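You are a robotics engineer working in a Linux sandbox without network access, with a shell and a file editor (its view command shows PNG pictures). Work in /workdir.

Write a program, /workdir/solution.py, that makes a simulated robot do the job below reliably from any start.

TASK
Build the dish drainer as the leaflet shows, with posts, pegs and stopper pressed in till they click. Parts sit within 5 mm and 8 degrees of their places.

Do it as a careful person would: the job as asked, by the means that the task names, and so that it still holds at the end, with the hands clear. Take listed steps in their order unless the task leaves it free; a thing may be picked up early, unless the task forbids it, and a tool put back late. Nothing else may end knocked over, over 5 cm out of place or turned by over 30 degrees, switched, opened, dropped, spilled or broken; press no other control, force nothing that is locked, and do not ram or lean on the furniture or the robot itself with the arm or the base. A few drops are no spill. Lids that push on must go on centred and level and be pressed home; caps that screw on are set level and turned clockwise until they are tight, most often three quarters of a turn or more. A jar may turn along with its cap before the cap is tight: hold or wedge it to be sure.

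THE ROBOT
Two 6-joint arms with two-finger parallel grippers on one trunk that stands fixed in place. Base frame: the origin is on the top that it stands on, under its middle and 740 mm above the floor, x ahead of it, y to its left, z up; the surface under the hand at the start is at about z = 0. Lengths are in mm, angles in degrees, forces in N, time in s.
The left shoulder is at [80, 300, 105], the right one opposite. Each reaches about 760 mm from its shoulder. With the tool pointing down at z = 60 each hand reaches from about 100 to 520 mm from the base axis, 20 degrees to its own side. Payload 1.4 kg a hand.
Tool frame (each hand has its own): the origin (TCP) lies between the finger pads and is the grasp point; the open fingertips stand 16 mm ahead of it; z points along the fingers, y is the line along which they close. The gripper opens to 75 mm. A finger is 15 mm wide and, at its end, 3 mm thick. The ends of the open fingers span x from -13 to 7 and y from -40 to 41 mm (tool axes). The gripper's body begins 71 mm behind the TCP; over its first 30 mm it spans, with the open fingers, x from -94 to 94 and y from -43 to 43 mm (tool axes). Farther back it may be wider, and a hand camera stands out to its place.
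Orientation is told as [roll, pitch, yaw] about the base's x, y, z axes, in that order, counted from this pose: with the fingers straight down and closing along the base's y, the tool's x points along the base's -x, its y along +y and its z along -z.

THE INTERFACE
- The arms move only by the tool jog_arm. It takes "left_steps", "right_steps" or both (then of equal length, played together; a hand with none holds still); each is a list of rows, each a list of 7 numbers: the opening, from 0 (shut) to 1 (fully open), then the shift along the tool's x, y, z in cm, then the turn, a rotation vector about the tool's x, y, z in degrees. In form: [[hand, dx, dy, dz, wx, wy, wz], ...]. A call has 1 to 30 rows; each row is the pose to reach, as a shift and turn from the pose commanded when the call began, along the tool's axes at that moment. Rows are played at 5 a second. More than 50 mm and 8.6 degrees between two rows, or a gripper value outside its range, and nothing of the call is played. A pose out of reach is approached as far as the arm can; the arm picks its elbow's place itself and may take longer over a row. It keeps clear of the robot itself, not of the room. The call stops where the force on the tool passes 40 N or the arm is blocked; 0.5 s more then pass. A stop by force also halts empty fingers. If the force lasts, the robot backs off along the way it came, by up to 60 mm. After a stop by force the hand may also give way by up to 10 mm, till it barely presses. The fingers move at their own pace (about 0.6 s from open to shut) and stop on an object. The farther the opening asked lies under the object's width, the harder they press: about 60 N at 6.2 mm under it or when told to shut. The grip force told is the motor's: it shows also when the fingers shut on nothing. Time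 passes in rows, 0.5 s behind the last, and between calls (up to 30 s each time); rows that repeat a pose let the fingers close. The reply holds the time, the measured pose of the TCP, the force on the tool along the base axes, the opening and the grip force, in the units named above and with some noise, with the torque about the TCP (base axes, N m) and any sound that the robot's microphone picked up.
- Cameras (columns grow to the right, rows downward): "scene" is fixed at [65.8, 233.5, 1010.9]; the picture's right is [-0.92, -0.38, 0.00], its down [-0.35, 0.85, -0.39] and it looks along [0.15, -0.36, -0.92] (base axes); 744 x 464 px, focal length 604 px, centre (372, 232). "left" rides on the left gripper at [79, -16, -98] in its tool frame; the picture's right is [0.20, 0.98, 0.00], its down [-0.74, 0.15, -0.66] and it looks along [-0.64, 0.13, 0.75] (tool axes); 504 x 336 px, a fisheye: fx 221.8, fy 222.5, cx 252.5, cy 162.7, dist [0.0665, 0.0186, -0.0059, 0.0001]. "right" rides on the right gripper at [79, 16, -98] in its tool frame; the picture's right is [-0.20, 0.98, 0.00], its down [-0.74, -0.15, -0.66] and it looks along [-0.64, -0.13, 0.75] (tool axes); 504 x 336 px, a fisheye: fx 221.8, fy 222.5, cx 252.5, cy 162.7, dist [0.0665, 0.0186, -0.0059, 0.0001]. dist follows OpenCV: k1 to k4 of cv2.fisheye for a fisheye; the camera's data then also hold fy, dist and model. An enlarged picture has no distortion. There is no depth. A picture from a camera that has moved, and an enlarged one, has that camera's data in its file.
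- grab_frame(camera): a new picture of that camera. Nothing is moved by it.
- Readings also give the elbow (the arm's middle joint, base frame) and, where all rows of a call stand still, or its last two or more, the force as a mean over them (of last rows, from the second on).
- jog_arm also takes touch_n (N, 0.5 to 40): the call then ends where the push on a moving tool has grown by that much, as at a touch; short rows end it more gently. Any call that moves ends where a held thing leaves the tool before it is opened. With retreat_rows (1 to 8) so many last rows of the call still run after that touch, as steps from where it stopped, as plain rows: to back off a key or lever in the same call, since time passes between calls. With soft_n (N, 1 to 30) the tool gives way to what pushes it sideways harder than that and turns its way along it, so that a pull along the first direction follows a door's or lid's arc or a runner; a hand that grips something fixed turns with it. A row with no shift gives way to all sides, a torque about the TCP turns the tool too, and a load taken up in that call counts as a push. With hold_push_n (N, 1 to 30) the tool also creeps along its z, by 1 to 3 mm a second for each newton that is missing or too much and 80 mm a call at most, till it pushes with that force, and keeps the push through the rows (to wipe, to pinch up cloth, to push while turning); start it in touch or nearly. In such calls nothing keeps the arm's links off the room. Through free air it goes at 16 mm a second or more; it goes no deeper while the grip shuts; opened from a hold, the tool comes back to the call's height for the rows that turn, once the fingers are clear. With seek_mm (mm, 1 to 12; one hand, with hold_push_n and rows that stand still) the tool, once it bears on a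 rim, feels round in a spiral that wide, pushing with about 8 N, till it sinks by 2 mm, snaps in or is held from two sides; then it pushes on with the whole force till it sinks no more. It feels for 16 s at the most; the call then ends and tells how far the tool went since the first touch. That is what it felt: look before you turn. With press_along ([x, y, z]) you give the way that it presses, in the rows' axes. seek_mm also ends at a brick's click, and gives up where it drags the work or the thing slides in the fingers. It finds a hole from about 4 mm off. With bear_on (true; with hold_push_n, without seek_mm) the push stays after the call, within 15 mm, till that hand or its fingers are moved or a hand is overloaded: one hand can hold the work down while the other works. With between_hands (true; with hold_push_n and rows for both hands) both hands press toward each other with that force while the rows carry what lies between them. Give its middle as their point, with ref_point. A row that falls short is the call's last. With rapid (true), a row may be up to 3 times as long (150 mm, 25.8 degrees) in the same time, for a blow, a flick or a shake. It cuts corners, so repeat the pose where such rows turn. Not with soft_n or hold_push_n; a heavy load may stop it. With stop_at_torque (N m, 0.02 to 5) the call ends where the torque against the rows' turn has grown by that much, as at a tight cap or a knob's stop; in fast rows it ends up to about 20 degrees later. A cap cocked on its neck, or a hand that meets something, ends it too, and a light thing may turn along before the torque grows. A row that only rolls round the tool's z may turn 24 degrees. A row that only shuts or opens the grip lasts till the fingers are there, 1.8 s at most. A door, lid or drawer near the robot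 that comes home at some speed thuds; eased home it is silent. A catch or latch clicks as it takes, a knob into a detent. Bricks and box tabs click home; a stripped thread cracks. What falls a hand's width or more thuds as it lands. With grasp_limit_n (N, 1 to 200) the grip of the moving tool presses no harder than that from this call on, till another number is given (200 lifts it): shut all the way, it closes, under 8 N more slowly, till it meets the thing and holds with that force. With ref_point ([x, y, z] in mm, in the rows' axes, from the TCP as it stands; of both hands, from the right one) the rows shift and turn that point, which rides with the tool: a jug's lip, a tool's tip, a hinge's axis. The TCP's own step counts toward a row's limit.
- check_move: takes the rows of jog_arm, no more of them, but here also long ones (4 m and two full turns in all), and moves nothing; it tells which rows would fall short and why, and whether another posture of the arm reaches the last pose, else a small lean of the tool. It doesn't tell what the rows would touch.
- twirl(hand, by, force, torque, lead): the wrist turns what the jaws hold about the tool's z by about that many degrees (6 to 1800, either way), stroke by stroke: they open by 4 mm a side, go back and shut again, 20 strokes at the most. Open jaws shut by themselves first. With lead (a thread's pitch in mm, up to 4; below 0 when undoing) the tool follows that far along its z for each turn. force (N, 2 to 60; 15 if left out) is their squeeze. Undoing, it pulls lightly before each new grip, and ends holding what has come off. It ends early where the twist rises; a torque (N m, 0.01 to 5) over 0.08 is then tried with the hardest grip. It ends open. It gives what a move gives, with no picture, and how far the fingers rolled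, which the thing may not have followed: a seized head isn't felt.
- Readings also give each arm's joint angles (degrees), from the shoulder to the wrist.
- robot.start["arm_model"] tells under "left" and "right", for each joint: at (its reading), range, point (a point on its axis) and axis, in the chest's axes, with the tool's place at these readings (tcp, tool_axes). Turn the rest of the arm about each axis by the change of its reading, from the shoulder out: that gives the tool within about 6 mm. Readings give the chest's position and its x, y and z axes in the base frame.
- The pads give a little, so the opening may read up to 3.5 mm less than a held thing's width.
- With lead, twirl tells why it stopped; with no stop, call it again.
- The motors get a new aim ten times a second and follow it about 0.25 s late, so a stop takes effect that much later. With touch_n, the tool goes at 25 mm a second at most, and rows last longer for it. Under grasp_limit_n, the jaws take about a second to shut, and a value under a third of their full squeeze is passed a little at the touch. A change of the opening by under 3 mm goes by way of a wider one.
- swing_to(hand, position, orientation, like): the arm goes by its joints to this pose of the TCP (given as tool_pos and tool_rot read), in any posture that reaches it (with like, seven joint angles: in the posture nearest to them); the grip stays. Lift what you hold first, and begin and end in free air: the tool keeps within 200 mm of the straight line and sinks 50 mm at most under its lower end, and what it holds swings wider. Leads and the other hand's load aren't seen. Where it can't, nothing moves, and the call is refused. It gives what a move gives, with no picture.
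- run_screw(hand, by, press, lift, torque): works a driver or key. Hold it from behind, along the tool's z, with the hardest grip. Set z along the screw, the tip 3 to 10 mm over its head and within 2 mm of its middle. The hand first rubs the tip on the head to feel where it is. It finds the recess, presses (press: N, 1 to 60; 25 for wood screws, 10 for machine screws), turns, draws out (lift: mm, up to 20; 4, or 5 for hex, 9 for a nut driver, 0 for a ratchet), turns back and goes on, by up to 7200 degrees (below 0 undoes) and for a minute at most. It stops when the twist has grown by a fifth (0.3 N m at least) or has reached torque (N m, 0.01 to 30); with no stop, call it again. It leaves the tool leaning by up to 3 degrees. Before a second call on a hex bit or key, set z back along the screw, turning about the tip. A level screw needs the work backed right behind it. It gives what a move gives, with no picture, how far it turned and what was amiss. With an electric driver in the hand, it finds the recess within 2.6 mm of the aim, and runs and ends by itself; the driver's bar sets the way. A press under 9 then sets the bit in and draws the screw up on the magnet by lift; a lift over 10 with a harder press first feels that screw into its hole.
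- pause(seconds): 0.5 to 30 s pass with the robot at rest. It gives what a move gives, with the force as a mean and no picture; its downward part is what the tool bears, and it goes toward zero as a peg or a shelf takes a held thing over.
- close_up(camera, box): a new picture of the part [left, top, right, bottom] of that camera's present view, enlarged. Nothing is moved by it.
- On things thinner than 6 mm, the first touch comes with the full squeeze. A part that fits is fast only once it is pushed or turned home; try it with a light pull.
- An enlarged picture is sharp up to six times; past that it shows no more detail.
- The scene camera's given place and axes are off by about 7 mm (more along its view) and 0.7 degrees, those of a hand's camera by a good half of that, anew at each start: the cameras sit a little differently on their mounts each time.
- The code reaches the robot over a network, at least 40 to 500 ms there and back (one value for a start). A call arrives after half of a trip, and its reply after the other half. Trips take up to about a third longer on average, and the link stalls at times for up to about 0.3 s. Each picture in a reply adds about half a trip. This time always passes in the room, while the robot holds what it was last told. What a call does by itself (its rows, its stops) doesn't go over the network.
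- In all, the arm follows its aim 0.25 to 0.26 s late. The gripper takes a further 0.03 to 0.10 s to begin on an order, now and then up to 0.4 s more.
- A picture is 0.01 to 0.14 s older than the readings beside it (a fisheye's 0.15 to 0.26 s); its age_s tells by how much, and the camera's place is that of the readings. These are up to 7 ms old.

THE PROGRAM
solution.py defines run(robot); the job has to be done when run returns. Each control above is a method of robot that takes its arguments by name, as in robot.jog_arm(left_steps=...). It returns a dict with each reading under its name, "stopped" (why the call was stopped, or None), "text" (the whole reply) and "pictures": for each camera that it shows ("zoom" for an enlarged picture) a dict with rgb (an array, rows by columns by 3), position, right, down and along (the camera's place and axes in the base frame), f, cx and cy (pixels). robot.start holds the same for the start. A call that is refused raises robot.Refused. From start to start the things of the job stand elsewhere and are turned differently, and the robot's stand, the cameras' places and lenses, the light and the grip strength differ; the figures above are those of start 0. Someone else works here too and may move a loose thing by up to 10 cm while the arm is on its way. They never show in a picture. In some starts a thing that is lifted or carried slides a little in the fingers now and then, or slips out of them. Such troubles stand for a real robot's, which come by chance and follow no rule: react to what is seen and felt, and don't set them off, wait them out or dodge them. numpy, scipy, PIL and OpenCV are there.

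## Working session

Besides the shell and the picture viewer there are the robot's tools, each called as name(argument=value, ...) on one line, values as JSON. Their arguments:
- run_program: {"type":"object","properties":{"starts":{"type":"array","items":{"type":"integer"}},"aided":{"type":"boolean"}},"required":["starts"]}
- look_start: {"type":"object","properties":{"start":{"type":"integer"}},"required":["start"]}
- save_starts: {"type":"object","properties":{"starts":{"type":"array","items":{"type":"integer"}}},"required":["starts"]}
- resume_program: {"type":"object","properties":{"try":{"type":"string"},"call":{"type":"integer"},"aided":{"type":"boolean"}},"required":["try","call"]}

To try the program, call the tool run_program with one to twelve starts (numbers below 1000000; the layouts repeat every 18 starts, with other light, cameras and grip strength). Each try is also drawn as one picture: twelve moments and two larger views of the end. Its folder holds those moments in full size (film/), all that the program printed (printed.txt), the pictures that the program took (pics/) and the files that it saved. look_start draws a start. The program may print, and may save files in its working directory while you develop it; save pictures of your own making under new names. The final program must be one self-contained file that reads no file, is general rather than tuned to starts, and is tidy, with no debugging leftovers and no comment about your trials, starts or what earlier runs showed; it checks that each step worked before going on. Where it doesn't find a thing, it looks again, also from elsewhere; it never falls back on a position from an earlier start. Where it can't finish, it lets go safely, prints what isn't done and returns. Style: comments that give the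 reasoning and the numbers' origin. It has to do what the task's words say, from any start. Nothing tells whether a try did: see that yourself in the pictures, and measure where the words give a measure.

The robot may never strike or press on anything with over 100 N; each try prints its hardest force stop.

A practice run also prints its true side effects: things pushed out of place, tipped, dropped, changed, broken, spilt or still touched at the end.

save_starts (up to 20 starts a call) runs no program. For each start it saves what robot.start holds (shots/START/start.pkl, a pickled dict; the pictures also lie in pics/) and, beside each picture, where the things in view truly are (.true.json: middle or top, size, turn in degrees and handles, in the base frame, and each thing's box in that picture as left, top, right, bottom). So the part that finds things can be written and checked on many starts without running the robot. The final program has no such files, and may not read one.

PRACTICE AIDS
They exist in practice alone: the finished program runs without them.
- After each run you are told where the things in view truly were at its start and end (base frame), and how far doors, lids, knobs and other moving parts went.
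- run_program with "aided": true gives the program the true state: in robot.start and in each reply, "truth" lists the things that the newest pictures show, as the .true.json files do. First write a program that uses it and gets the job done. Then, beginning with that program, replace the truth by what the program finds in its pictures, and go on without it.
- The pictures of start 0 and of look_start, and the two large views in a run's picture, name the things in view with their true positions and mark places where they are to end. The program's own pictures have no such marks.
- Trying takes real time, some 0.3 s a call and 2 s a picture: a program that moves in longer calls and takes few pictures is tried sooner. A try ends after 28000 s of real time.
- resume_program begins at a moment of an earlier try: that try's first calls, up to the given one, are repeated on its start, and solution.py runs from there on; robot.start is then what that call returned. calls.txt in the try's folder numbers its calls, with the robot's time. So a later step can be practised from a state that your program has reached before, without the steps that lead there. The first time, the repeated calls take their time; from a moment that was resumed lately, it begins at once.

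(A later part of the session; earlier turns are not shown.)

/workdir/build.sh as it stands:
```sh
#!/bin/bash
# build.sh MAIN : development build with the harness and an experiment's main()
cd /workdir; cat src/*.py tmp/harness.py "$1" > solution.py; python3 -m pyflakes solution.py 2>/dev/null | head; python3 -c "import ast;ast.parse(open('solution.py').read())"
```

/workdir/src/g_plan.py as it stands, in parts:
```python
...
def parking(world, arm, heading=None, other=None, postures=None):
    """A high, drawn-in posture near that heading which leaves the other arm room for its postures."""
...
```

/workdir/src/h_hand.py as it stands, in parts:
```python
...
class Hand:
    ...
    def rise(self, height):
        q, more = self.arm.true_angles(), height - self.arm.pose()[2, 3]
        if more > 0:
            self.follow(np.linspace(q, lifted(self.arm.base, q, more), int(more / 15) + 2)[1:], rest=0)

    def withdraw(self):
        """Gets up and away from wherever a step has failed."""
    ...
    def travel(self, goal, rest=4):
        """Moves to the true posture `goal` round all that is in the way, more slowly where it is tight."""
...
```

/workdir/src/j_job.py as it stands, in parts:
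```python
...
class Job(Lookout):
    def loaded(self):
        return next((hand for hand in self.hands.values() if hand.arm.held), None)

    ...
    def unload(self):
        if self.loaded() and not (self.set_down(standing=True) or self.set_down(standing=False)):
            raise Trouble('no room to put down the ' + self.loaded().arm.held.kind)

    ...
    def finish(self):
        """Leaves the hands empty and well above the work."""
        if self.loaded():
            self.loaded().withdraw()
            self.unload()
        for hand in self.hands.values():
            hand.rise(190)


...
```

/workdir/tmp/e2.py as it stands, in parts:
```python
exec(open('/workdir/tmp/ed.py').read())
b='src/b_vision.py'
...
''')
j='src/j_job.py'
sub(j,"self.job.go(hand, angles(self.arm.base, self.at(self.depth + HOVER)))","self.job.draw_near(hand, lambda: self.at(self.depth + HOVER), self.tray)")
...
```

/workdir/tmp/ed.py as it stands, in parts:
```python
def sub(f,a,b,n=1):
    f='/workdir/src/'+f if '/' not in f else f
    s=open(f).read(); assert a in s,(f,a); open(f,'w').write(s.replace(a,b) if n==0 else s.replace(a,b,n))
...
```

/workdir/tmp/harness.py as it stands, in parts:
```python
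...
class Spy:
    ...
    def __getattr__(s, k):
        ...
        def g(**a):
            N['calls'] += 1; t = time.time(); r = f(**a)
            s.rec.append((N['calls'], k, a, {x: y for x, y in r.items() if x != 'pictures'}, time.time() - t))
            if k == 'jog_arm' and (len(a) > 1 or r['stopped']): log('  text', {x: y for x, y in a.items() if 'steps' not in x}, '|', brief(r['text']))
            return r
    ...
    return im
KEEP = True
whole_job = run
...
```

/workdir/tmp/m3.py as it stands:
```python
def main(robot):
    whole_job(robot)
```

```bash
cd /workdir && ./build.sh tmp/m3.py && cat tmp/timing.py && python3 tmp/timing.py runs/020_start25 2>&1 | tail -20; cat tmp/pre.py | head -60; df -h /workdir | tail -1
```

```text
import pickle,sys,glob,numpy as np
rec=pickle.load(open(glob.glob('/workdir/runs/%s*'%sys.argv[1])[0]+'/rec.pkl','rb')); a,b=int(sys.argv[2]),int(sys.argv[3]); last=0
for n,k,args,r,dt in rec:
    rows=len(args.get('left_steps',args.get('right_steps',[])))
    if a<=n<=b: print(n,k,rows,'sim %.1f real %.1f'%(r.get('t',last)-last,dt),{x:y for x,y in args.items() if 'steps' not in x and x in('camera','hold_push_n')})
    last=r.get('t',last)
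Traceback (most recent call last):
  File "/workdir/tmp/timing.py", line 2, in <module>
    rec=pickle.load(open(glob.glob('/workdir/runs/%s*'%sys.argv[1])[0]+'/rec.pkl','rb')); a,b=int(sys.argv[2]),int(sys.argv[3]); last=0
                         ~~~~~~~~~~~~~~~~~~~~~~~~~~~~~~~~~~~~~~~~~~^^^
IndexError: list index out of range
import glob
exec(''.join(open(f).read() for f in sorted(glob.glob('/workdir/src/*.py')))+open('/workdir/tmp/dev.py').read())
def truth(i):
    seen={}
    for c in ['scene','left','right']:
        for t in json.load(open(f'/workdir/shots/{i}/pics/000_{c}.true.json'))['things']: seen[(t['name'],tuple(t['centre']))]=t
    return list(seen.values())
def start(i): return pickle.load(open(f'/workdir/shots/{i}/start.pkl','rb'))
import types
_mod = types.ModuleType('sol'); sys.modules['sol'] = _mod
for _k, _v in list(globals().items()):
    if isinstance(_v, type) and _v.__module__ == __name__: _v.__module__ = 'sol'; setattr(_mod, _k, _v)
class U(pickle.Unpickler):
    def persistent_load(self, k): return None if k == 'robot' else SHAPES[k]
def undump(path): return U(open(path, 'rb')).load()
def shot_of(run,no):
    d=glob.glob('/workdir/runs/%s*'%run)[0]
    w,name,pic,gain,aim=undump(d+'/st/shot%04d.pkl'%no)
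    if pic['rgb'].ndim<3: pic['rgb']=cv2.imdecode(pic['rgb'],1)
    w.belief.P=w.belief.P.astype(float)+1e-9*np.eye(len(w.belief.P))*np.diag(w.belief.P)
    if 'jars' in w.__dict__:
        w.jar_rays=w.rays_to(w.__dict__.pop('jars')); y=w.__dict__.pop('wall'); w.wall_rays=w.rays_to([(100,y,0),(500,y,0)]) if y else []
    for t in w.things: t.__dict__.setdefault('given_up',False); t.__dict__.setdefault('home',False)
    s=Shot(w,name,pic); 
    if np.abs(aim-np.eye(4)).max()>1e-9:
        fake=types.SimpleNamespace(view=types.SimpleNamespace(gain=gain,given=s.view.given@inv(aim))); s=Shot(w,name,pic,fake)
    s.no=no
    return w,s
def keep(*a): pass
def show(*a): pass
def mark(*a): pass
def brief(t): return t
/dev/vda        252G  2.4G   79G   3% /
```

run_program(starts=[30])

```text
start 30: the program ran to its end; ended at 889 s after 404 calls; force stops 0; side effects: none; picture: runs/021_start30/film.png
truly, at the start (base frame, mm): drip tray middle [375.0, -110.0, 11.0], turned -97.0 degrees; plate hoop middle [277.0, -381.0, 47.0], turned 5.0 degrees; plate hoop middle [313.0, -378.0, 47.0], turned 5.0 degrees; plate hoop middle [349.0, -375.0, 47.0], turned 5.0 degrees; plate hoop middle [385.0, -372.0, 47.0], turned 5.0 degrees; plate hoop middle [421.0, -369.0, 47.0], turned 5.0 degrees; plate hoop middle [457.0, -366.0, 47.0], turned 5.0 degrees; cutlery cup middle [112.0, -179.0, 40.0], turned 26.0 degrees; cutlery cup middle [190.0, -394.0, 40.0], turned -99.0 degrees; long rail middle [105.0, 22.0, 7.0], turned -89.0 degrees; short rail middle [405.0, 94.0, 7.0], turned -4.0 degrees; long rail middle [185.0, -38.0, 7.0], turned 88.0 degrees; short rail middle [396.0, 134.0, 7.0], turned 0.0 degrees; corner post middle [292.0, 179.0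, 50.0], turned 90.0 degrees; corner post middle [336.0, 179.0, 50.0], turned 90.0 degrees; corner post middle [380.0, 179.0, 50.0], turned 90.0 degrees
truly, at the end (base frame, mm): drip tray middle [376.0, -109.0, 11.0], turned -97.0 degrees; plate hoop middle [375.0, -126.0, 47.0], turned 83.0 degrees; plate hoop middle [377.0, -100.0, 47.0], turned 83.0 degrees; plate hoop middle [380.0, -73.0, 47.0], turned 83.0 degrees; plate hoop middle [384.0, -46.0, 47.0], turned 83.0 degrees; plate hoop middle [387.0, -19.0, 47.0], turned 83.0 degrees; plate hoop middle [390.0, 7.0, 47.0], turned 83.0 degrees; cutlery cup middle [396.0, -218.0, 45.0], turned 83.0 degrees; cutlery cup middle [329.0, -208.0, 45.0], turned -97.0 degrees; long rail middle [458.0, -119.0, 68.0], turned -97.0 degrees; short rail middle [393.0, 32.0, 82.0], turned -7.0 degrees; long rail middle [293.0, -100.0, 68.0], turned 83.0 degrees; short rail middle [358.0, -251.0, 82.0], turned -7.0 degrees; corner post middle [441.0, -261.0, 50.0], turned 23.0 degrees; corner post middle [276.0, -241.0, 50.0], turned 22.0 degrees; corner post middle [476.0, 23.0, 50.0], turned 67.0 degrees
The dish drainer is built.
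```

```bash
cd /workdir && cat runs/021_start30/printed.txt; grep -v -e '   lag' -e '  try' -e ' route' -e 'text {' -e '  see' runs/021_start30/log.txt | cut -c1-200 | head -230
```

```text
The dish drainer is built.
[0 0]   wall [array([ 100. , -489.5,    0. ]), array([ 500. , -485.5,    0. ])] 0.03389173336145355
[8 18]   wall [array([ 100., -491.,    0.]), array([ 500., -487.,    0.])] 0.04037346277506121
[13 46] PLAN stopper left 13.8 [ 0.  0. 46.] [ 0.47  0.   -0.88] [470.89 233.09   0.01] [0. 0. 1.] 
[13 46]  near 5.9 -3.6
[17 61]  pre [-0.1  -0.56  0.56 -0.34  0.28 -0.1 ]
[18 64]  at [ 0.65 -0.35 -0.27 -0.03  0.02 -0.17] [0.2 0.3 2.1]
[19 66]  shut 14.3 [ 0.46 -0.17 -0.4   0.01 -0.07 -0.11] [-3.3  0.1  2.2]
[20 68]  put cost [2.68]
[20 68]  near 2.4 14.0
[25 101]  tips [[0.0, -0.9, 24.5]] 0.75
[26 105]  aim  [[-3.0, -0.8, 15.7]]
[27 108]  tips [[-3.4, -1.1, 14.5]] 0.75
[28 111]  aim  [[-4.7, -1.2, 14.9]]
[29 113]  tips [[-4.6, -1.1, 14.5]] 0.75
[30 118]  aim  [[-2.4, -0.5, 15.1]]
[31 120]  tips [[-2.7, -0.2, 14.5]] 0.75
[32 124]  aim  [[-1.2, -0.2, 16.6]]
[33 125]  tips [[-0.0, 0.2, 17.1]] 0.75
[34 130]  pushed [[-1.6, 0.2, -0.6]] [ 1.9 -3.9  6.5] True
[34 130]  in [[-1.6, 0.2, -0.6]] [ 1.9 -3.9  6.5] True
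[37 134] MARK done 0 stopper
[38 137] PLAN hoop right 0.7 [ 0.  0. 74.] [ 0.    0.17 -0.98] [ 277.38 -381.29    7.02] [0. 0. 1.] 
[38 137]  near 2.6 13.3
[42 151]  pre [-5.61  2.14 -0.22 -0.   -0.95  0.21]
[43 154]  at [-1.04  0.11 -0.19  0.18 -0.13  0.28] [-0.2  1.2  1.7]
[44 156]  shut 8.7 [-0.92 -0.02 -0.4   0.19 -0.08  0.22] [-0.7  0.7  0.7]
[45 159]  put cost [0.16]
[45 159]  near 3.6 14.0
[48 173]  tips [[2.9, 3.6, 27.8], [3.2, 3.6, 27.1]] 0.66
[49 177]  aim  [[-0.6, -1.0, 17.3], [-0.6, -1.0, 17.7]]
[50 179]  tips [[-0.6, -1.1, 17.5], [-0.5, -1.1, 17.9]] 0.66
[51 183]  aim  [[-1.1, 0.1, 19.0], [-0.9, 0.1, 19.1]]
[52 185]  tips [[-1.2, 0.4, 19.1], [-1.0, 0.4, 19.2]] 0.65
[53 189]  aim  [[-0.8, 0.3, 16.7], [-0.8, 0.3, 16.4]]
[54 191]  tips [[-1.6, -0.1, 16.9], [-1.4, -0.1, 16.7]] 0.65
[55 194]  aim  [[-0.1, 0.6, 18.4], [-0.2, 0.6, 18.5]]
[56 196]  tips [[-0.1, 0.5, 18.8], [-0.1, 0.5, 18.8]] 0.65
[57 202]  pushed [[0.1, 0.3, -0.9], [-0.1, 0.3, -1.0]] [ 0.3  1.1 10.2] True
[57 202]  in [[0.1, 0.3, -0.9], [-0.1, 0.3, -1.0]] [ 0.3  1.1 10.2] True
[61 209] MARK done 1 hoop
[62 212] PLAN hoop right 1.9 [ 0.  0. 74.] [ 0.    0.17 -0.98] [ 304.24 -386.06    7.12] [0. 0. 1.] 
[62 212]  near 1.4 16.0
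[64 219]  pre [ 2.97  0.08 -0.72  0.2   0.04 -0.44]
[65 222]  at [-0.64 -0.71  0.37  0.18 -0.19 -0.03] [0.8 0.5 1.2]
[66 224]  shut 8.6 [-0.46 -0.7   0.24  0.19 -0.19  0.07] [-1.6  1.2  2.2]
[67 226]  put cost [1.27]
[67 226]  near 1.4 14.0
[70 241]  tips [[5.4, -2.0, 28.5], [6.1, -2.0, 28.6]] 0.69
[71 245]  aim  [[0.2, -1.3, 17.8], [0.3, -1.3, 18.0]]
[72 248]  tips [[1.5, -0.1, 17.9], [1.2, -0.1, 18.1]] 0.68
[73 251]  aim  [[-0.5, -0.3, 17.7], [-0.5, -0.3, 17.7]]
[74 253]  tips [[-0.3, -0.0, 17.7], [-0.4, -0.0, 17.8]] 0.68
[75 258]  pushed [[0.8, -1.6, -1.6], [0.6, -1.6, -1.4]] [ 1.4  0.4 11.7] True
[75 258]  in [[0.8, -1.6, -1.6], [0.6, -1.6, -1.4]] [ 1.4  0.4 11.7] True
[79 265] MARK done 2 hoop
[80 267] PLAN hoop right 1.9 [ 0.  0. 74.] [ 0.    0.17 -0.98] [ 340.19 -383.2     7.08] [0. 0. 1.] 
[80 267]  near 1.4 16.0
[82 275]  pre [ 1.81  0.79 -0.15  0.06 -0.02 -0.11]
[83 278]  at [-1.33 -0.65  0.22  0.16 -0.39  0.  ] [0.1 0.2 2.3]
[84 280]  shut 8.6 [-1.06 -0.54  0.08  0.17 -0.4   0.1 ] [-1.6  2.   1.8]
[85 283]  put cost [1.26]
[85 283]  near 1.4 14.0
[88 297]  tips [[6.9, 0.3, 26.1], [6.4, 0.3, 26.8]] 0.83
[89 301]  aim  [[0.2, -0.5, 17.5], [0.1, -0.5, 17.6]]
[90 303]  tips [[-0.6, -0.3, 17.9], [-0.6, -0.3, 17.9]] 0.83
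[91 308]  pushed [[0.5, -0.9, -0.7], [0.5, -0.9, -0.9]] [ 1.1  0.8 10.4] True
[91 308]  in [[0.5, -0.9, -0.7], [0.5, -0.9, -0.9]] [ 1.1  0.8 10.4] True
[95 317] MARK done 3 hoop
[96 319] PLAN hoop right 2.3 [ 0.  0. 74.] [ 0.    0.17 -0.98] [ 376.69 -381.1     7.08] [0. 0. 1.] 
[96 319]  near 1.4 16.0
[98 327]  pre [ 1.93  0.89  0.12 -0.15  0.11 -0.24]
[99 329]  at [-0.98  0.    0.62  0.12 -0.25 -0.06] [0.6 0.4 1.6]
[100 331]  shut 8.7 [-0.8   0.02  0.58  0.12 -0.26 -0.06] [-2.1  0.9  1.4]
[101 334]  put cost [1.58]
[101 334]  near 1.4 14.0
[104 350]  tips [[2.0, 2.0, 26.9], [1.7, 2.0, 26.3]] 0.78
[105 354]  aim  [[0.1, -0.7, 16.6], [0.4, -0.7, 16.9]]
[106 357]  tips [[-0.3, -1.4, 16.3], [0.1, -1.4, 16.8]] 0.78
[107 361]  aim  [[0.3, -1.1, 17.9], [0.2, -1.1, 18.3]]
[108 363]  tips [[0.4, -0.6, 18.0], [0.3, -0.6, 18.3]] 0.77
[109 369]  pushed [[0.6, -0.6, -1.2], [0.4, -0.6, -1.2]] [1.5 1.7 9. ] True
[109 369]  in [[0.6, -0.6, -1.2], [0.4, -0.6, -1.2]] [1.5 1.7 9. ] True
[113 376] MARK done 4 hoop
[114 378] PLAN hoop right 2.8 [ 0.  0. 74.] [ 0.    0.34 -0.94] [ 413.02 -378.44    7.08] [0. 0. 1.] 
[114 378]  near 1.5 14.6
[116 386]  pre [ 1.15 -0.62 -0.3   0.32 -0.22  0.18]
[117 389]  at [ 0.14  0.18  0.63  0.05 -0.06  0.03] [-0.1  0.   1.9]
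[118 391]  shut 8.7 [ 0.06  0.27  0.38  0.06 -0.    0.05] [0.9 0.4 4.8]
[119 393]  put cost [1.46]
[119 393]  near 1.4 14.0
[122 409]  tips [[0.6, 0.5, 28.3], [0.8, 0.5, 27.8]] 0.7
[123 413]  aim  [[0.4, -0.1, 18.0], [0.1, -0.1, 18.0]]
[124 415]  tips [[1.2, 0.6, 18.3], [0.9, 0.6, 18.2]] 0.69
[125 418]  aim  [[-0.4, -0.0, 17.9], [-0.3, -0.0, 18.0]]
[126 420]  tips [[-0.8, -0.4, 18.2], [-0.6, -0.4, 18.4]] 0.69
[127 427]  pushed [[0.7, 0.5, 0.6], [0.7, 0.5, 0.1]] [0.7 1.3 7. ] True
[127 427]  in [[0.7, 0.5, 0.6], [0.7, 0.5, 0.1]] [0.7 1.3 7. ] True
[131 436] MARK done 5 hoop
[132 438] PLAN hoop right 3.1 [ 0.  0. 74.] [ 0.    0.34 -0.94] [ 449.25 -376.8     7.14] [0.   0.01 1.  ] 
[132 438]  near 1.5 14.6
[134 445]  pre [ 2.24  0.76 -1.94  0.01 -0.05 -0.17]
[135 448]  at [-1.04  0.03  1.8   0.25 -0.02  0.09] [ 0.6 -0.1  1.1]
[136 450]  shut 8.6 [-0.98 -0.05  1.68  0.25 -0.02  0.08] [-3.1  0.6 -0.8]
[137 453]  put cost [1.31]
[137 453]  near 1.4 14.0
[139 465]  tips [[-0.1, 0.8, 28.1], [-0.1, 0.8, 27.5]] 0.74
[140 469]  aim  [[0.9, -1.4, 16.6], [1.0, -1.4, 17.1]]
[141 471]  tips [[1.3, -1.1, 16.7], [1.4, -1.1, 17.1]] 0.72
[142 474]  aim  [[0.1, -0.8, 18.4], [0.2, -0.8, 18.6]]
[143 476]  tips [[-0.0, -1.2, 18.4], [0.1, -1.2, 18.7]] 0.72
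[144 480]  aim  [[0.3, -0.8, 17.9], [0.2, -0.8, 17.8]]
[145 481]  tips [[0.3, -0.7, 18.1], [0.2, -0.7, 17.9]] 0.72
[146 488]  pushed [[1.3, -0.0, -1.0], [1.0, -0.0, -1.6]] [1.5 3.2 7. ] True
[146 488]  in [[1.3, -0.0, -1.0], [1.0, -0.0, -1.6]] [1.5 3.2 7. ] True
[150 495] MARK done 6 hoop
[151 498] PLAN post right 0.9 [ 0.  0. 44.] [ 0.47  0.   -0.88] [298.87 172.89   6.91] [ 0. -0.  1.] 
[151 498]  near 2.8 18.4
[154 511]  pre [ 2.28  4.01 -1.29 -0.68  0.37  0.67]
[155 514]  at [ 2.69  1.15  1.85 -0.25  0.32 -0.12] [0.6 2.5 1.5]
[156 518]  at [-0.25  0.19  0.65  0.05  0.02 -0.05] [-3.6 -6.1 -0.9]
[157 521]  shut 14.4 [ 0.9   0.29  0.2   0.03  0.4  -0.02] [1.  0.6 3. ]
[158 523]  put cost [0.]
[158 523]  near 1.8 14.0
[161 538]  tips [[0.8, -1.6, 31.0]] 1.03
[162 543]  aim  [[0.2, 0.5, 18.7]]
[163 545]  tips [[-0.3, 1.6, 18.7]] 1.01
[164 549]  aim  [[-0.1, -0.2, 18.6]]
[165 551]  tips [[-0.3, -0.1, 18.7]] 1.0
[166 557]  pushed [[0.5, -0.3, 1.2]] [-2.5 -0.1 -0.4] True
[166 557]  in [[0.5, -0.3, 1.2]] [-2.5 -0.1 -0.4] True
[169 563] MARK done 7 post
[170 565] PLAN post right 1.0 [ 0.  0. 44.] [ 0.47  0.   -0.88] [341.18 170.4    7.08] [ 0. -0.  1.] 
[170 565]  near 1.9 18.4
[172 574]  pre [-2.81  1.25 -0.46 -0.11 -0.37  0.23]
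[173 578]  at [ 0.9  -0.01  1.14  0.13  0.03  0.08] [-1.2 -2.8  0.5]
[174 580]  shut 14.5 [ 0.89  0.04  0.56 -0.06  0.11  0.07] [-0.6 -1.   1.7]
[175 583]  put cost [0.01]
[175 583]  near 2.8 14.0
[177 598]  tips [[1.2, 2.1, 29.8]] 1.03
[178 603]  aim  [[0.3, -0.5, 18.3]]
[179 605]  tips [[0.4, -1.5, 18.6]] 1.01
[180 609]  aim  [[0.2, -0.7, 16.8]]
[181 611]  tips [[-0.5, -0.1, 17.0]] 0.99
[182 618]  pushed [[-0.2, 0.1, 0.7]] [-3.2 -1.8 -0.3] True
[182 618]  in [[-0.2, 0.1, 0.7]] [-3.2 -1.8 -0.3] True
[185 622] MARK done 8 post
[186 624] PLAN post left 0.2 [ 0.  0. 44.] [ 0.34  0.   -0.94] [385.28 170.93   6.94] [ 0. -0.  1.] 
[186 624]  near 2.6 18.8
[189 637]  pre [-1.44  3.29  0.91 -0.5   0.06 -0.02]
[190 641]  at [ 0.47 -0.27 -0.73  0.06 -0.24 -0.06] [-0.9  0.7  1.2]
[191 643]  shut 14.6 [ 0.34 -0.5  -1.23 -0.03 -0.14 -0.06] [-0.5  0.   3.4]
[192 645]  put cost [0.05]
[192 645]  near 3.2 11.9
[195 670]  tips [[1.1, 0.2, 31.3]] 0.93
[196 674]  aim  [[-1.3, -1.1, 15.5]]
[197 676]  tips [[-1.1, -1.1, 14.8]] 0.92
[198 681]  aim  [[-0.4, 0.2, 15.0]]
[199 683]  tips [[0.2, 0.5, 15.0]] 0.92
[200 690]  pushed [[-0.5, -0.2, 0.1]] [ 4.6 -3.9  6.1] True
[200 690]  in [[-0.5, -0.2, 0.1]] [ 4.6 -3.9  6.1] True
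[203 695] MARK done 9 post
[204 697] PLAN post left 0.3 [ 0.  0. 44.] [ 0.34  0.   -0.94] [431.48 171.38   6.73] [ 0.   -0.01  1.  ] 
[204 697]  near 1.8 14.2
[208 716]  pre [ 0.53  0.76  1.91 -0.34 -0.18 -0.1 ]
[209 720]  at [ 0.08  0.46  0.28 -0.14 -0.05  0.09] [-0.6  0.3  0.5]
[210 722]  shut 14.6 [-0.66  0.53 -0.52 -0.23  0.02  0.1 ] [ 2.8 -0.9  5.2]
[211 724]  put cost [0.01]
[211 724]  near 2.9 14.0
[214 739]  tips [[2.0, -2.2, 27.2]] 0.73
[215 744]  aim  [[-1.4, 0.3, 16.9]]
[216 747]  tips [[-0.9, 1.9, 16.6]] 0.68
[217 751]  aim  [[-0.5, -0.4, 16.8]]
[218 754]  tips [[-0.4, 0.4, 16.3]] 0.67
[219 761]  pushed [[1.1, 0.3, -1.1]] [ 0.3 -2.7 10.2] True
[219 761]  in [[1.1, 0.3, -1.1]] [ 0.3 -2.7 10.2] True
[222 766] MARK done 10 post
[223 768] PLAN peg left 2.8 [ 0.  0. 86.] [ 0.67  0.   -0.74] [475.34 169.94   6.24] [ 0.01 -0.01  1.  ] 
[223 768]  near 2.2 19.9
[225 777]  pre [ 0.35 -0.06  0.81  0.09 -0.18 -0.03]
[226 780]  at [ 1.15 -0.71 -0.49 -0.12  0.12  0.26] [-3.6  0.3 -0.8]
[227 782]  shut 13.1 [ 1.42 -0.55 -0.62 -0.16  0.12  0.21] [-2.  -0.1  1.1]
[228 784]  put cost [0.04]
[228 784]  near 2.9 14.0
[231 806]  tips [[-2.8, -0.4, 27.3]] 1.4
[235 824]  aside [[-3.6, -0.5, 26.4]] 1.4 True
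[236 829]  aim  [[-0.5, -0.6, 16.7]]
[237 831]  tips [[-0.6, 0.6, 15.6]] 1.38
[238 838]  pushed [[-0.2, -0.4, 5.6]] [ 2.2 -3.7  6.5] False
[239 842]  in [[9.2, -0.7, -3.0]] [-2.7  1.7 15.1] True
[242 847] MARK done 11 peg
[243 849] PLAN peg left 2.1 [ 0.  0. 86.] [ 0.57  0.   -0.82] [520.46 169.38   5.86] [ 0.01 -0.01  1.  ] 
[243 849]  near 1.8 11.0
[247 867]  pre [-1.05 -2.05  3.28  0.15 -0.28  0.29]
[248 870]  at [ 2.34  0.95  0.58 -0.06  0.15 -0.01] [-0.5 -0.1  0.9]
[249 872]  shut 13.1 [ 2.34  0.75  0.36 -0.15  0.15 -0.01] [-0.5 -0.2  2.5]
[250 874]  put cost [0.02]
[250 874]  near 2.7 14.0
[253 897]  tips [[0.7, -1.9, 25.6]] 0.82
[254 902]  aim  [[0.0, 0.4, 17.9]]
[255 905]  tips [[-0.3, 1.7, 16.9]] 0.8
[256 910]  aim  [[-0.1, 0.0, 17.3]]
[257 912]  tips [[0.1, 0.6, 17.0]] 0.79
[258 920]  pushed [[0.1, -0.1, 4.1]] [ 1.  -2.6  6.9] False
[259 924]  in [[4.2, -0.5, -3.8]] [-2.5  3.9 18.3] True
[262 928] MARK done 12 peg
[263 931] PLAN cup right 1.0 [ 0.  0. 74.] [ 0.21  0.   -0.98] [ 109.   -181.45    0.06] [ 0. -0.  1.] 
[263 931]  near 1.7 13.9
[266 944]  pre [-0.8   0.15  0.56 -0.25  0.19  0.24]
[267 947]  at [-0.18 -0.65  0.25 -0.06  0.09 -0.11] [0.1 0.7 1.5]
[268 950]  shut 52.6 [-0.23 -0.85  0.1   0.14 -0.01  0.03] [-0.4  0.   2.3]
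[269 952]  put cost [0.6]
[269 952]  near 1.7 14.0
[272 972]  tips [[0.3, -0.4, 27.3], [0.6, -0.6, 27.9]] 0.96
[273 977]  aim  [[0.2, 1.5, 14.6], [0.2, 1.4, 14.3]]
[274 980]  tips [[-0.9, 2.5, 14.3], [-0.9, 2.5, 13.9]] 0.95
[275 985]  aim  [[-0.9, -0.4, 17.1], [-0.9, -0.4, 17.2]]
[276 987]  tips [[-1.1, 0.9, 17.0], [-1.1, 0.9, 17.0]] 0.95
[277 993]  pushed [[-0.6, -0.5, -0.3], [-0.8, -0.3, -0.2]] [ 2.8  0.8 12.1] True
[277 993]  in [[-0.6, -0.5, -0.3], [-0.8, -0.3, -0.2]] [ 2.8  0.8 12.1] True
[281 1003] MARK done 13 cup
[282 1006] PLAN cup right 1.7 [ 0.  0. 74.] [ 0.  0. -1.] [ 182.17 -398.52   -0.  ] [ 0. -0.  1.] 
[282 1006]  near 1.6 6.0
[284 1014]  pre [-0.83 -0.43  0.54  0.32  0.08  0.59]
[285 1017]  at [-0.1  -0.48 -0.12  0.14 -0.05 -0.07] [ 1.4 -2.3  2.1]
[286 1019]  shut 44.7 [-0.08 -0.29 -0.05  0.01 -0.12 -0.27] [-0.4 -0.7  0.7]
[287 1021]  put cost [1.44]
[287 1021]  near 1.3 13.2
[289 1039]  tips [[-2.2, -0.6, 26.9], [-2.5, -0.4, 27.1]] 0.56
[290 1044]  aim  [[0.7, -0.2, 14.8], [0.7, -0.2, 14.7]]
[291 1046]  tips [[1.4, -0.2, 14.8], [1.4, -0.1, 14.7]] 0.54
```

View /workdir/runs/021_start30/film.png

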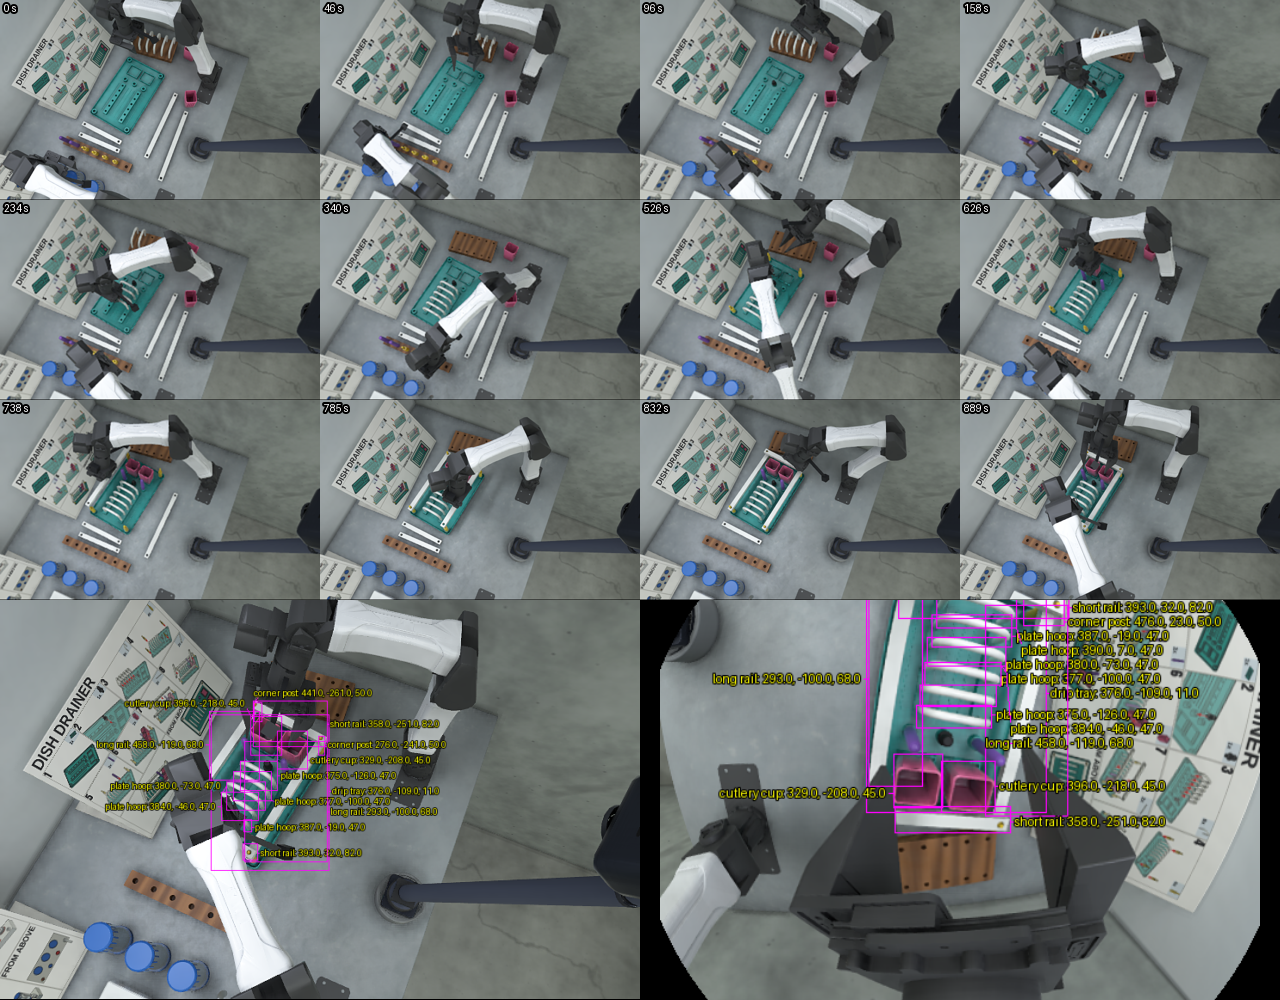

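```bash
cd /workdir && grep -v -e '   lag' -e '  try' -e ' route' -e 'text {' -e '  see' runs/021_start30/log.txt | cut -c1-200 | tail -n +231; grep 'text {' runs/021_start30/log.txt | cut -c1-330 | head -30; grep 'see' runs/021_start30/log.txt | tail -22 | cut -c1-200
```

```text
[292 1051]  aim  [[-0.6, 0.0, 17.1], [-0.6, 0.0, 17.1]]
[293 1053]  tips [[-0.7, 0.2, 17.3], [-0.7, 0.2, 17.3]] 0.53
[294 1061]  pushed [[-0.0, -1.4, 11.5], [-0.1, -1.4, 11.6]] [ 1.7 -0.2  6.8] False
[294 1061]  in [[-0.0, -1.4, 11.5], [-0.1, -1.4, 11.6]] [ 1.7 -0.2  6.8] False
[297 1071]  tips [[-0.0, -2.0, 32.0], [-0.1, -2.0, 32.0]] 0.53
[301 1090]  aside [[0.2, -1.6, 33.5], [0.2, -1.6, 33.4]] 0.43 True
[302 1095]  aim  [[1.1, 1.2, 16.1], [1.2, 1.2, 15.6]]
[303 1097]  tips [[1.8, 1.1, 16.4], [1.8, 1.2, 15.9]] 0.43
[304 1101]  aim  [[-0.3, 1.0, 15.8], [-0.5, 1.2, 15.5]]
[305 1103]  tips [[-0.3, 0.8, 15.8], [-0.5, 0.9, 15.6]] 0.43
[306 1110]  pushed [[0.5, -0.9, 0.1], [0.3, -0.7, 0.1]] [ 3.6  0.2 11.3] True
[306 1110]  in [[0.5, -0.9, 0.1], [0.3, -0.7, 0.1]] [ 3.6  0.2 11.3] True
[310 1120] MARK done 14 cup
[311 1125] PLAN long rail right 2.0 [ 0.    0.   20.06] [ 0.41  0.   -0.91] [107.05  20.47   0.09] [ 0. -0.  1.] 
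[311 1125]  near 1.1 12.4
[315 1144]  pre [-3.33 -0.82  0.95  0.21 -0.34  0.6 ]
[316 1147]  at [-0.34  0.62  0.03  0.06 -0.07  0.09] [ 0.3 -0.4  1.4]
[317 1149]  shut 17.1 [-0.19  0.51 -0.22  0.13 -0.09  0.12] [-0.7 -4.8  2.9]
[318 1151]  put cost [0.66]
[318 1151]  near 1.3 16.2
[322 1175]  tips [[-2.0, 0.2, 44.1], [-2.0, 1.6, 44.6]] 1.53
[324 1180]  above [[-4.9, 0.1, 44.7], [-4.8, 1.9, 44.9]] 0.7
[325 1184]  aim  [[-0.2, 0.5, 34.4], [-0.2, 0.7, 34.5]]
[326 1187]  tips [[-0.7, 1.4, 34.2], [-0.7, 1.5, 34.8]] 0.76
[327 1191]  aim  [[0.2, 1.9, 34.5], [0.3, 0.2, 33.8]]
[328 1193]  tips [[-0.3, 2.7, 34.1], [-0.3, 1.1, 33.9]] 0.78
[329 1198]  aim  [[0.3, 2.4, 34.6], [0.3, 0.8, 34.8]]
[330 1200]  tips [[-0.1, 3.2, 34.5], [-0.1, 1.7, 35.1]] 0.8
[331 1205]  aim  [[-0.1, 0.8, 36.9], [-0.1, 0.9, 36.9]]
[332 1207]  tips [[-0.9, 1.6, 37.3], [-0.9, 2.2, 37.6]] 0.81
[336 1219]  above [[-1.0, -0.7, 17.3], [-1.0, 0.6, 18.6]] 0.59
[336 1219]  half [[-1.0, -0.7, 17.3], [-1.0, 0.6, 18.6]] [3.7 0.5 0.9]
[337 1225]  in [[0.6, -0.4, 0.3], [0.6, 0.0, 1.4]] [5.5 0.8 1.5] True
[340 1231] MARK done 15 long rail
[341 1235] PLAN long rail right 1.1 [ 0.   0.  19.9] [ 0.21  0.   -0.98] [184.99 -42.09   0.08] [ 0. -0.  1.] 
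[341 1235]  near 1.0 20.4
[343 1244]  pre [-0.45 -1.16  1.56  0.18 -0.22  0.54]
[344 1248]  at [-0.3  -0.33 -0.13  0.13 -0.17  0.12] [ 0.8 -0.7  1.5]
[345 1249]  shut 16.9 [-0.4  -0.14 -0.36  0.03 -0.1   0.06] [0.4 0.8 4.6]
[346 1251]  put cost [0.22]
[346 1251]  near 1.1 16.2
[348 1260]  tips [[-0.0, 0.4, 45.1], [-0.0, 1.6, 44.6]] 1.32
[350 1265]  above [[-1.7, 0.7, 44.9], [-1.7, 1.4, 44.8]] 0.66
[351 1270]  aim  [[-0.3, -0.5, 34.4], [-0.3, 0.0, 35.8]]
[352 1273]  tips [[-0.6, -0.2, 34.1], [-0.6, 0.7, 35.7]] 0.71
[356 1287]  above [[-1.1, -1.0, 17.3], [-1.1, 0.6, 19.3]] 0.56
[356 1287]  half [[-1.1, -1.0, 17.3], [-1.1, 0.6, 19.3]] [ 0.3 -0.3  2.3]
[357 1295]  in [[-0.3, -0.3, 1.7], [-0.3, 0.2, 3.5]] [ 0.2 -0.3  1.9] True
[360 1301] MARK done 16 long rail
[361 1305] PLAN short rail right 3.8 [-79.     0.    20.06] [ 0.41  0.   -0.91] [400.59 124.35  -0.15] [ 0. -0.  1.] 
[361 1305]  near 1.3 16.2
[363 1313]  pre [ 1.95 -1.47  3.46  0.59  0.2  -0.5 ]
[364 1317]  at [-0.13  1.12 -0.38 -0.39 -0.19 -0.08] [-0.2 -0.8  1.8]
[365 1318]  shut 17.2 [-1.54  1.75 -2.09 -0.3  -0.24 -0.04] [2.  4.  5.7]
[366 1320]  put cost [2.27]
[366 1320]  near 1.4 16.2
[369 1335]  tips [[-2.3, 1.3, 25.5], [-2.3, 0.1, 27.3]] 1.45
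[371 1340]  above [[-3.5, -0.6, 22.2], [-3.4, -0.0, 27.7]] 1.07
[372 1345]  aim  [[-1.3, -0.4, 19.6], [-1.3, -0.5, 19.9]]
[373 1347]  tips [[-1.2, -0.3, 20.0], [-1.2, -0.6, 20.3]] 1.08
[377 1363]  above [[0.3, -0.9, 7.1], [0.3, -0.4, 6.3]] 0.97
[377 1363]  half [[0.3, -0.9, 7.1], [0.3, -0.4, 6.3]] [-0.5 -0.1  2.9]
[378 1370]  in [[0.7, -0.9, 5.1], [0.7, -0.5, 4.2]] [0.3 0.1 1. ] True
[381 1377] MARK done 17 short rail
[382 1380] PLAN short rail left 1.4 [-50.27   0.    19.9 ] [ 0.21  0.   -0.98] [408.81  84.13  -0.34] [ 0. -0.  1.] 
[382 1380]  near 1.9 12.3
[385 1395]  pre [ 0.7  -1.29  0.54 -0.08  0.43  0.43]
[386 1398]  at [-0.21  0.29  0.12 -0.22  0.07  0.06] [-1.  -0.4  1.5]
[387 1400]  shut 17.1 [-0.36  0.48 -0.45 -0.14 -0.06  0.08] [-3.8  3.   2.2]
[388 1402]  put cost [0.75]
[388 1402]  near 1.4 16.2
[391 1420]  tips [[-0.5, 0.9, 28.6], [-0.5, 0.4, 28.2]] 0.83
[392 1423]  above [[-0.5, 0.9, 28.6], [-0.5, 0.4, 28.2]] 0.83
[393 1427]  aim  [[-0.1, -0.4, 20.7], [-0.1, -0.6, 20.5]]
[394 1429]  tips [[0.1, -0.9, 20.8], [0.1, -1.0, 20.8]] 0.75
[397 1439]  above [[1.0, 0.1, 5.0], [1.0, -0.1, 4.8]] 0.72
[397 1439]  half [[1.0, 0.1, 5.0], [1.0, -0.1, 4.8]] [ 3.4 -3.2  0.2]
[397 1439]  in [[0.6, -0.6, 5.2], [0.6, -0.6, 5.0]] [ 3.4 -3.2  0.2] True
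[400 1445] MARK done 18 short rail
[34 130]   text {'hold_push_n': 5, 'press_along': [0.4369244341082447, 0.0317063804386047, 0.8989392328287117]} | heard: snap
[57 202]   text {'hold_push_n': 5, 'press_along': [0.16750550791918517, -0.043348386601982196, 0.9849176728010016]} | 
[75 258]   text {'hold_push_n': 5, 'press_along': [0.16209035249582898, -0.11587587868931179, 0.9799487223144678]} | 
[91 308]   text {'hold_push_n': 5, 'press_along': [0.16487336107838546, -0.10941709288019713, 0.9802268485367877]} | 
[109 369]   text {'hold_push_n': 5, 'press_along': [0.15679288691130677, -0.05510676280128587, 0.9860929141351645]} | 
[127 427]   text {'hold_push_n': 5, 'press_along': [0.3249658304587429, -0.05660123562415555, 0.9440304598687896]} | 
[146 488]   text {'hold_push_n': 5, 'press_along': [0.32524002598144397, -0.05117044522020495, 0.9442460013341628]} | 
[166 557]   text {'hold_push_n': 5, 'press_along': [0.48540320546942867, -0.03170141446804187, 0.8737154848351545]} | heard: snap
[182 618]   text {'hold_push_n': 5, 'press_along': [0.4779468682232143, -0.03034152203775961, 0.8778645585715679]} | heard: snap
[200 690]   text {'hold_push_n': 5, 'press_along': [0.313444152410801, 0.061178856325030014, 0.9476338485186333]} | heard: snap
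[219 761]   text {'hold_push_n': 5, 'press_along': [0.29102760768354746, 0.055336375191707726, 0.9551129865867356]} | heard: snap
[238 838]   text {'hold_push_n': 5, 'press_along': [0.6459553200241843, 0.028664471479564253, 0.7628368584482863]} | 
[239 842]   text {'hold_push_n': 20, 'press_along': [0.6461741029343462, 0.02864931500543667, 0.7626521129890825]} | heard: snap
[258 920]   text {'hold_push_n': 5, 'press_along': [0.560052056517343, 0.05126561170739441, 0.8268697183032897]} | 
[259 924]   text {'hold_push_n': 20, 'press_along': [0.5597813703846066, 0.051335110515971394, 0.8270486828468109]} | heard: snap
[277 993]   text {'hold_push_n': 5, 'press_along': [0.24979873894726343, 0.006812240818350022, 0.9682738163326475]} | 
[294 1061]   text {'hold_push_n': 5, 'press_along': [0.011494514556573573, -0.036468201082227585, 0.9992687058268837]} | 
[306 1110]   text {'hold_push_n': 5, 'press_along': [0.00803837471992963, -0.03828085076505232, 0.9992346876467839]} | 
[385 1394]   see left tray 0.58 322 [ 1.68 -1.42 -2.31 -0.35  0.28 -0.69] [ 374.71 -119.32   -0.31] True
[385 1394]   see left short rail 1.0 101 [-1.23  1.61 -0.47  0.05 -0.08 -0.17] [409.81  82.54  -0.4 ] True
[391 1420]   see left tray 0.56 92 [-0.79  0.55  0.07  0.02 -0.07  0.21] [ 374.95 -118.47   -0.18] True
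[391 1420]   see left short rail 0.72 108 [ 0.61  0.44 -1.06  0.91 -0.18  0.19] [396.09  23.42 103.48] True
[394 1429]   see left tray 0.57 96 [-0.34  0.12  0.08  0.05  0.02  0.04] [ 374.91 -118.35   -0.18] True
[396 1436]   see left tray 0.57 105 [ 0.66 -0.65  0.38  0.04 -0.06 -0.09] [ 374.84 -118.33   -0.19] True
[396 1436]   see left short rail 0.74 102 [ 0.35 -0.03 -0.37  0.01 -0.08 -0.03] [397.14  22.76  79.93] True
[400 1445]   see left tray 0.58 59 [ 0.06 -0.69  0.09  0.03  0.01 -0.02] [ 374.22 -118.22   -0.18] True
[400 1445]   see left short rail 0.95 187 [ 0.11 -0.16 -0.82  1.08 -0.16  0.05] [395.51  22.91  74.59] True
[403 1453]   see right tray 0.73 661 [ 0.5   1.42 -0.04 -0.11  0.08 -0.15] [ 375.04 -118.43   -0.21] True
[403 1453]   see right long rail 0.94 162 [ 0.   -0.08 -0.13  0.13 -0.01 -0.02] [ 457.46 -130.6    59.91] True
[403 1453]   see right long rail 1.0 149 [ 0.04 -0.16 -0.3   0.48 -0.03 -0.01] [ 293.66 -106.65   61.  ] True
[403 1453]   see right short rail 0.86 94 [-0.45 -0.01 -0.12  0.07  0.09  0.03] [ 354.66 -259.75   74.54] True
[403 1453]   see right short rail 0.8 16 [-0.12  0.23  0.1  -0.12 -0.02  0.08] [396.18  22.88  74.69] True
[403 1453]   see right cup 0.84 58 [-0.67  0.11  0.22  0.11  0.03 -0.03] [ 392.79 -227.1     4.5 ] True
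[403 1453]   see right cup 0.84 48 [ 0.06 -0.31 -0.06  0.09  0.   -0.08] [ 325.29 -216.26    4.78] True
[403 1453]   see right hoop 0.64 58 [ 0.04  0.15  0.   -0.04 -0.02  0.05] [ 373.09 -135.55    6.88] True
[403 1453]   see right hoop 0.96 93 [-0.25  0.05  0.01 -0.01 -0.03  0.09] [ 376.82 -108.74    6.85] True
[403 1453]   see right hoop 0.6 52 [ 0.08 -0.2  -0.05  0.02  0.09 -0.  ] [380.54 -82.28   6.93] True
[403 1453]   see right hoop 0.65 57 [-0.02  0.08  0.01 -0.    0.01  0.05] [384.75 -55.52   7.01] True
[403 1454]   see right hoop 0.45 39 [-0.08 -0.11  0.06  0.02 -0.01  0.03] [388.38 -28.59   7.02] True
[403 1454]   see right hoop 0.53 25 [-0.13 -0.02  0.12 -0.03 -0.03  0.02] [392.31  -2.12   7.16] True
```

```bash
cd /workdir && cat tmp/ed.py && python3 - <<'E'
exec(open('tmp/ed.py').read())
sub('src/j_job.py','''        """Leaves the hands empty and well above the work."""
        if self.loaded():
            self.loaded().withdraw()
            self.unload()
        for hand in self.hands.values():
            hand.rise(190)
''','''        """Leaves the hands empty, drawn in and well above the work."""
        if self.loaded():
            self.loaded().withdraw()
            self.unload()
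        for hand in self.hands.values():
            hand.rise(190)
        for hand in self.hands.values():
            hand.travel(parking(self.world, hand.arm, 10 * hand.arm.side))
''')
sub('tmp/harness.py',"""            N['calls'] += 1; t = time.time(); r = f(**a)""","""            if time.time() - N['t0'] > LIMIT: raise RuntimeError('harness time limit')
            N['calls'] += 1; t = time.time(); r = f(**a)""")
sub('tmp/harness.py',"KEEP = True","KEEP = True; LIMIT = 3300")
E
./build.sh tmp/m3.py
```

```text
def sub(f,a,b,n=1):
    f='/workdir/src/'+f if '/' not in f else f
    s=open(f).read(); assert a in s,(f,a); open(f,'w').write(s.replace(a,b) if n==0 else s.replace(a,b,n))
def between(f,a,b,new):
    """replace from the start of a up to (not including) b"""
    f='/workdir/src/'+f if '/' not in f else f
    s=open(f).read(); i=s.index(a); j=len(s) if b is None else s.index(b,i+1); open(f,'w').write(s[:i]+new+s[j:])
```

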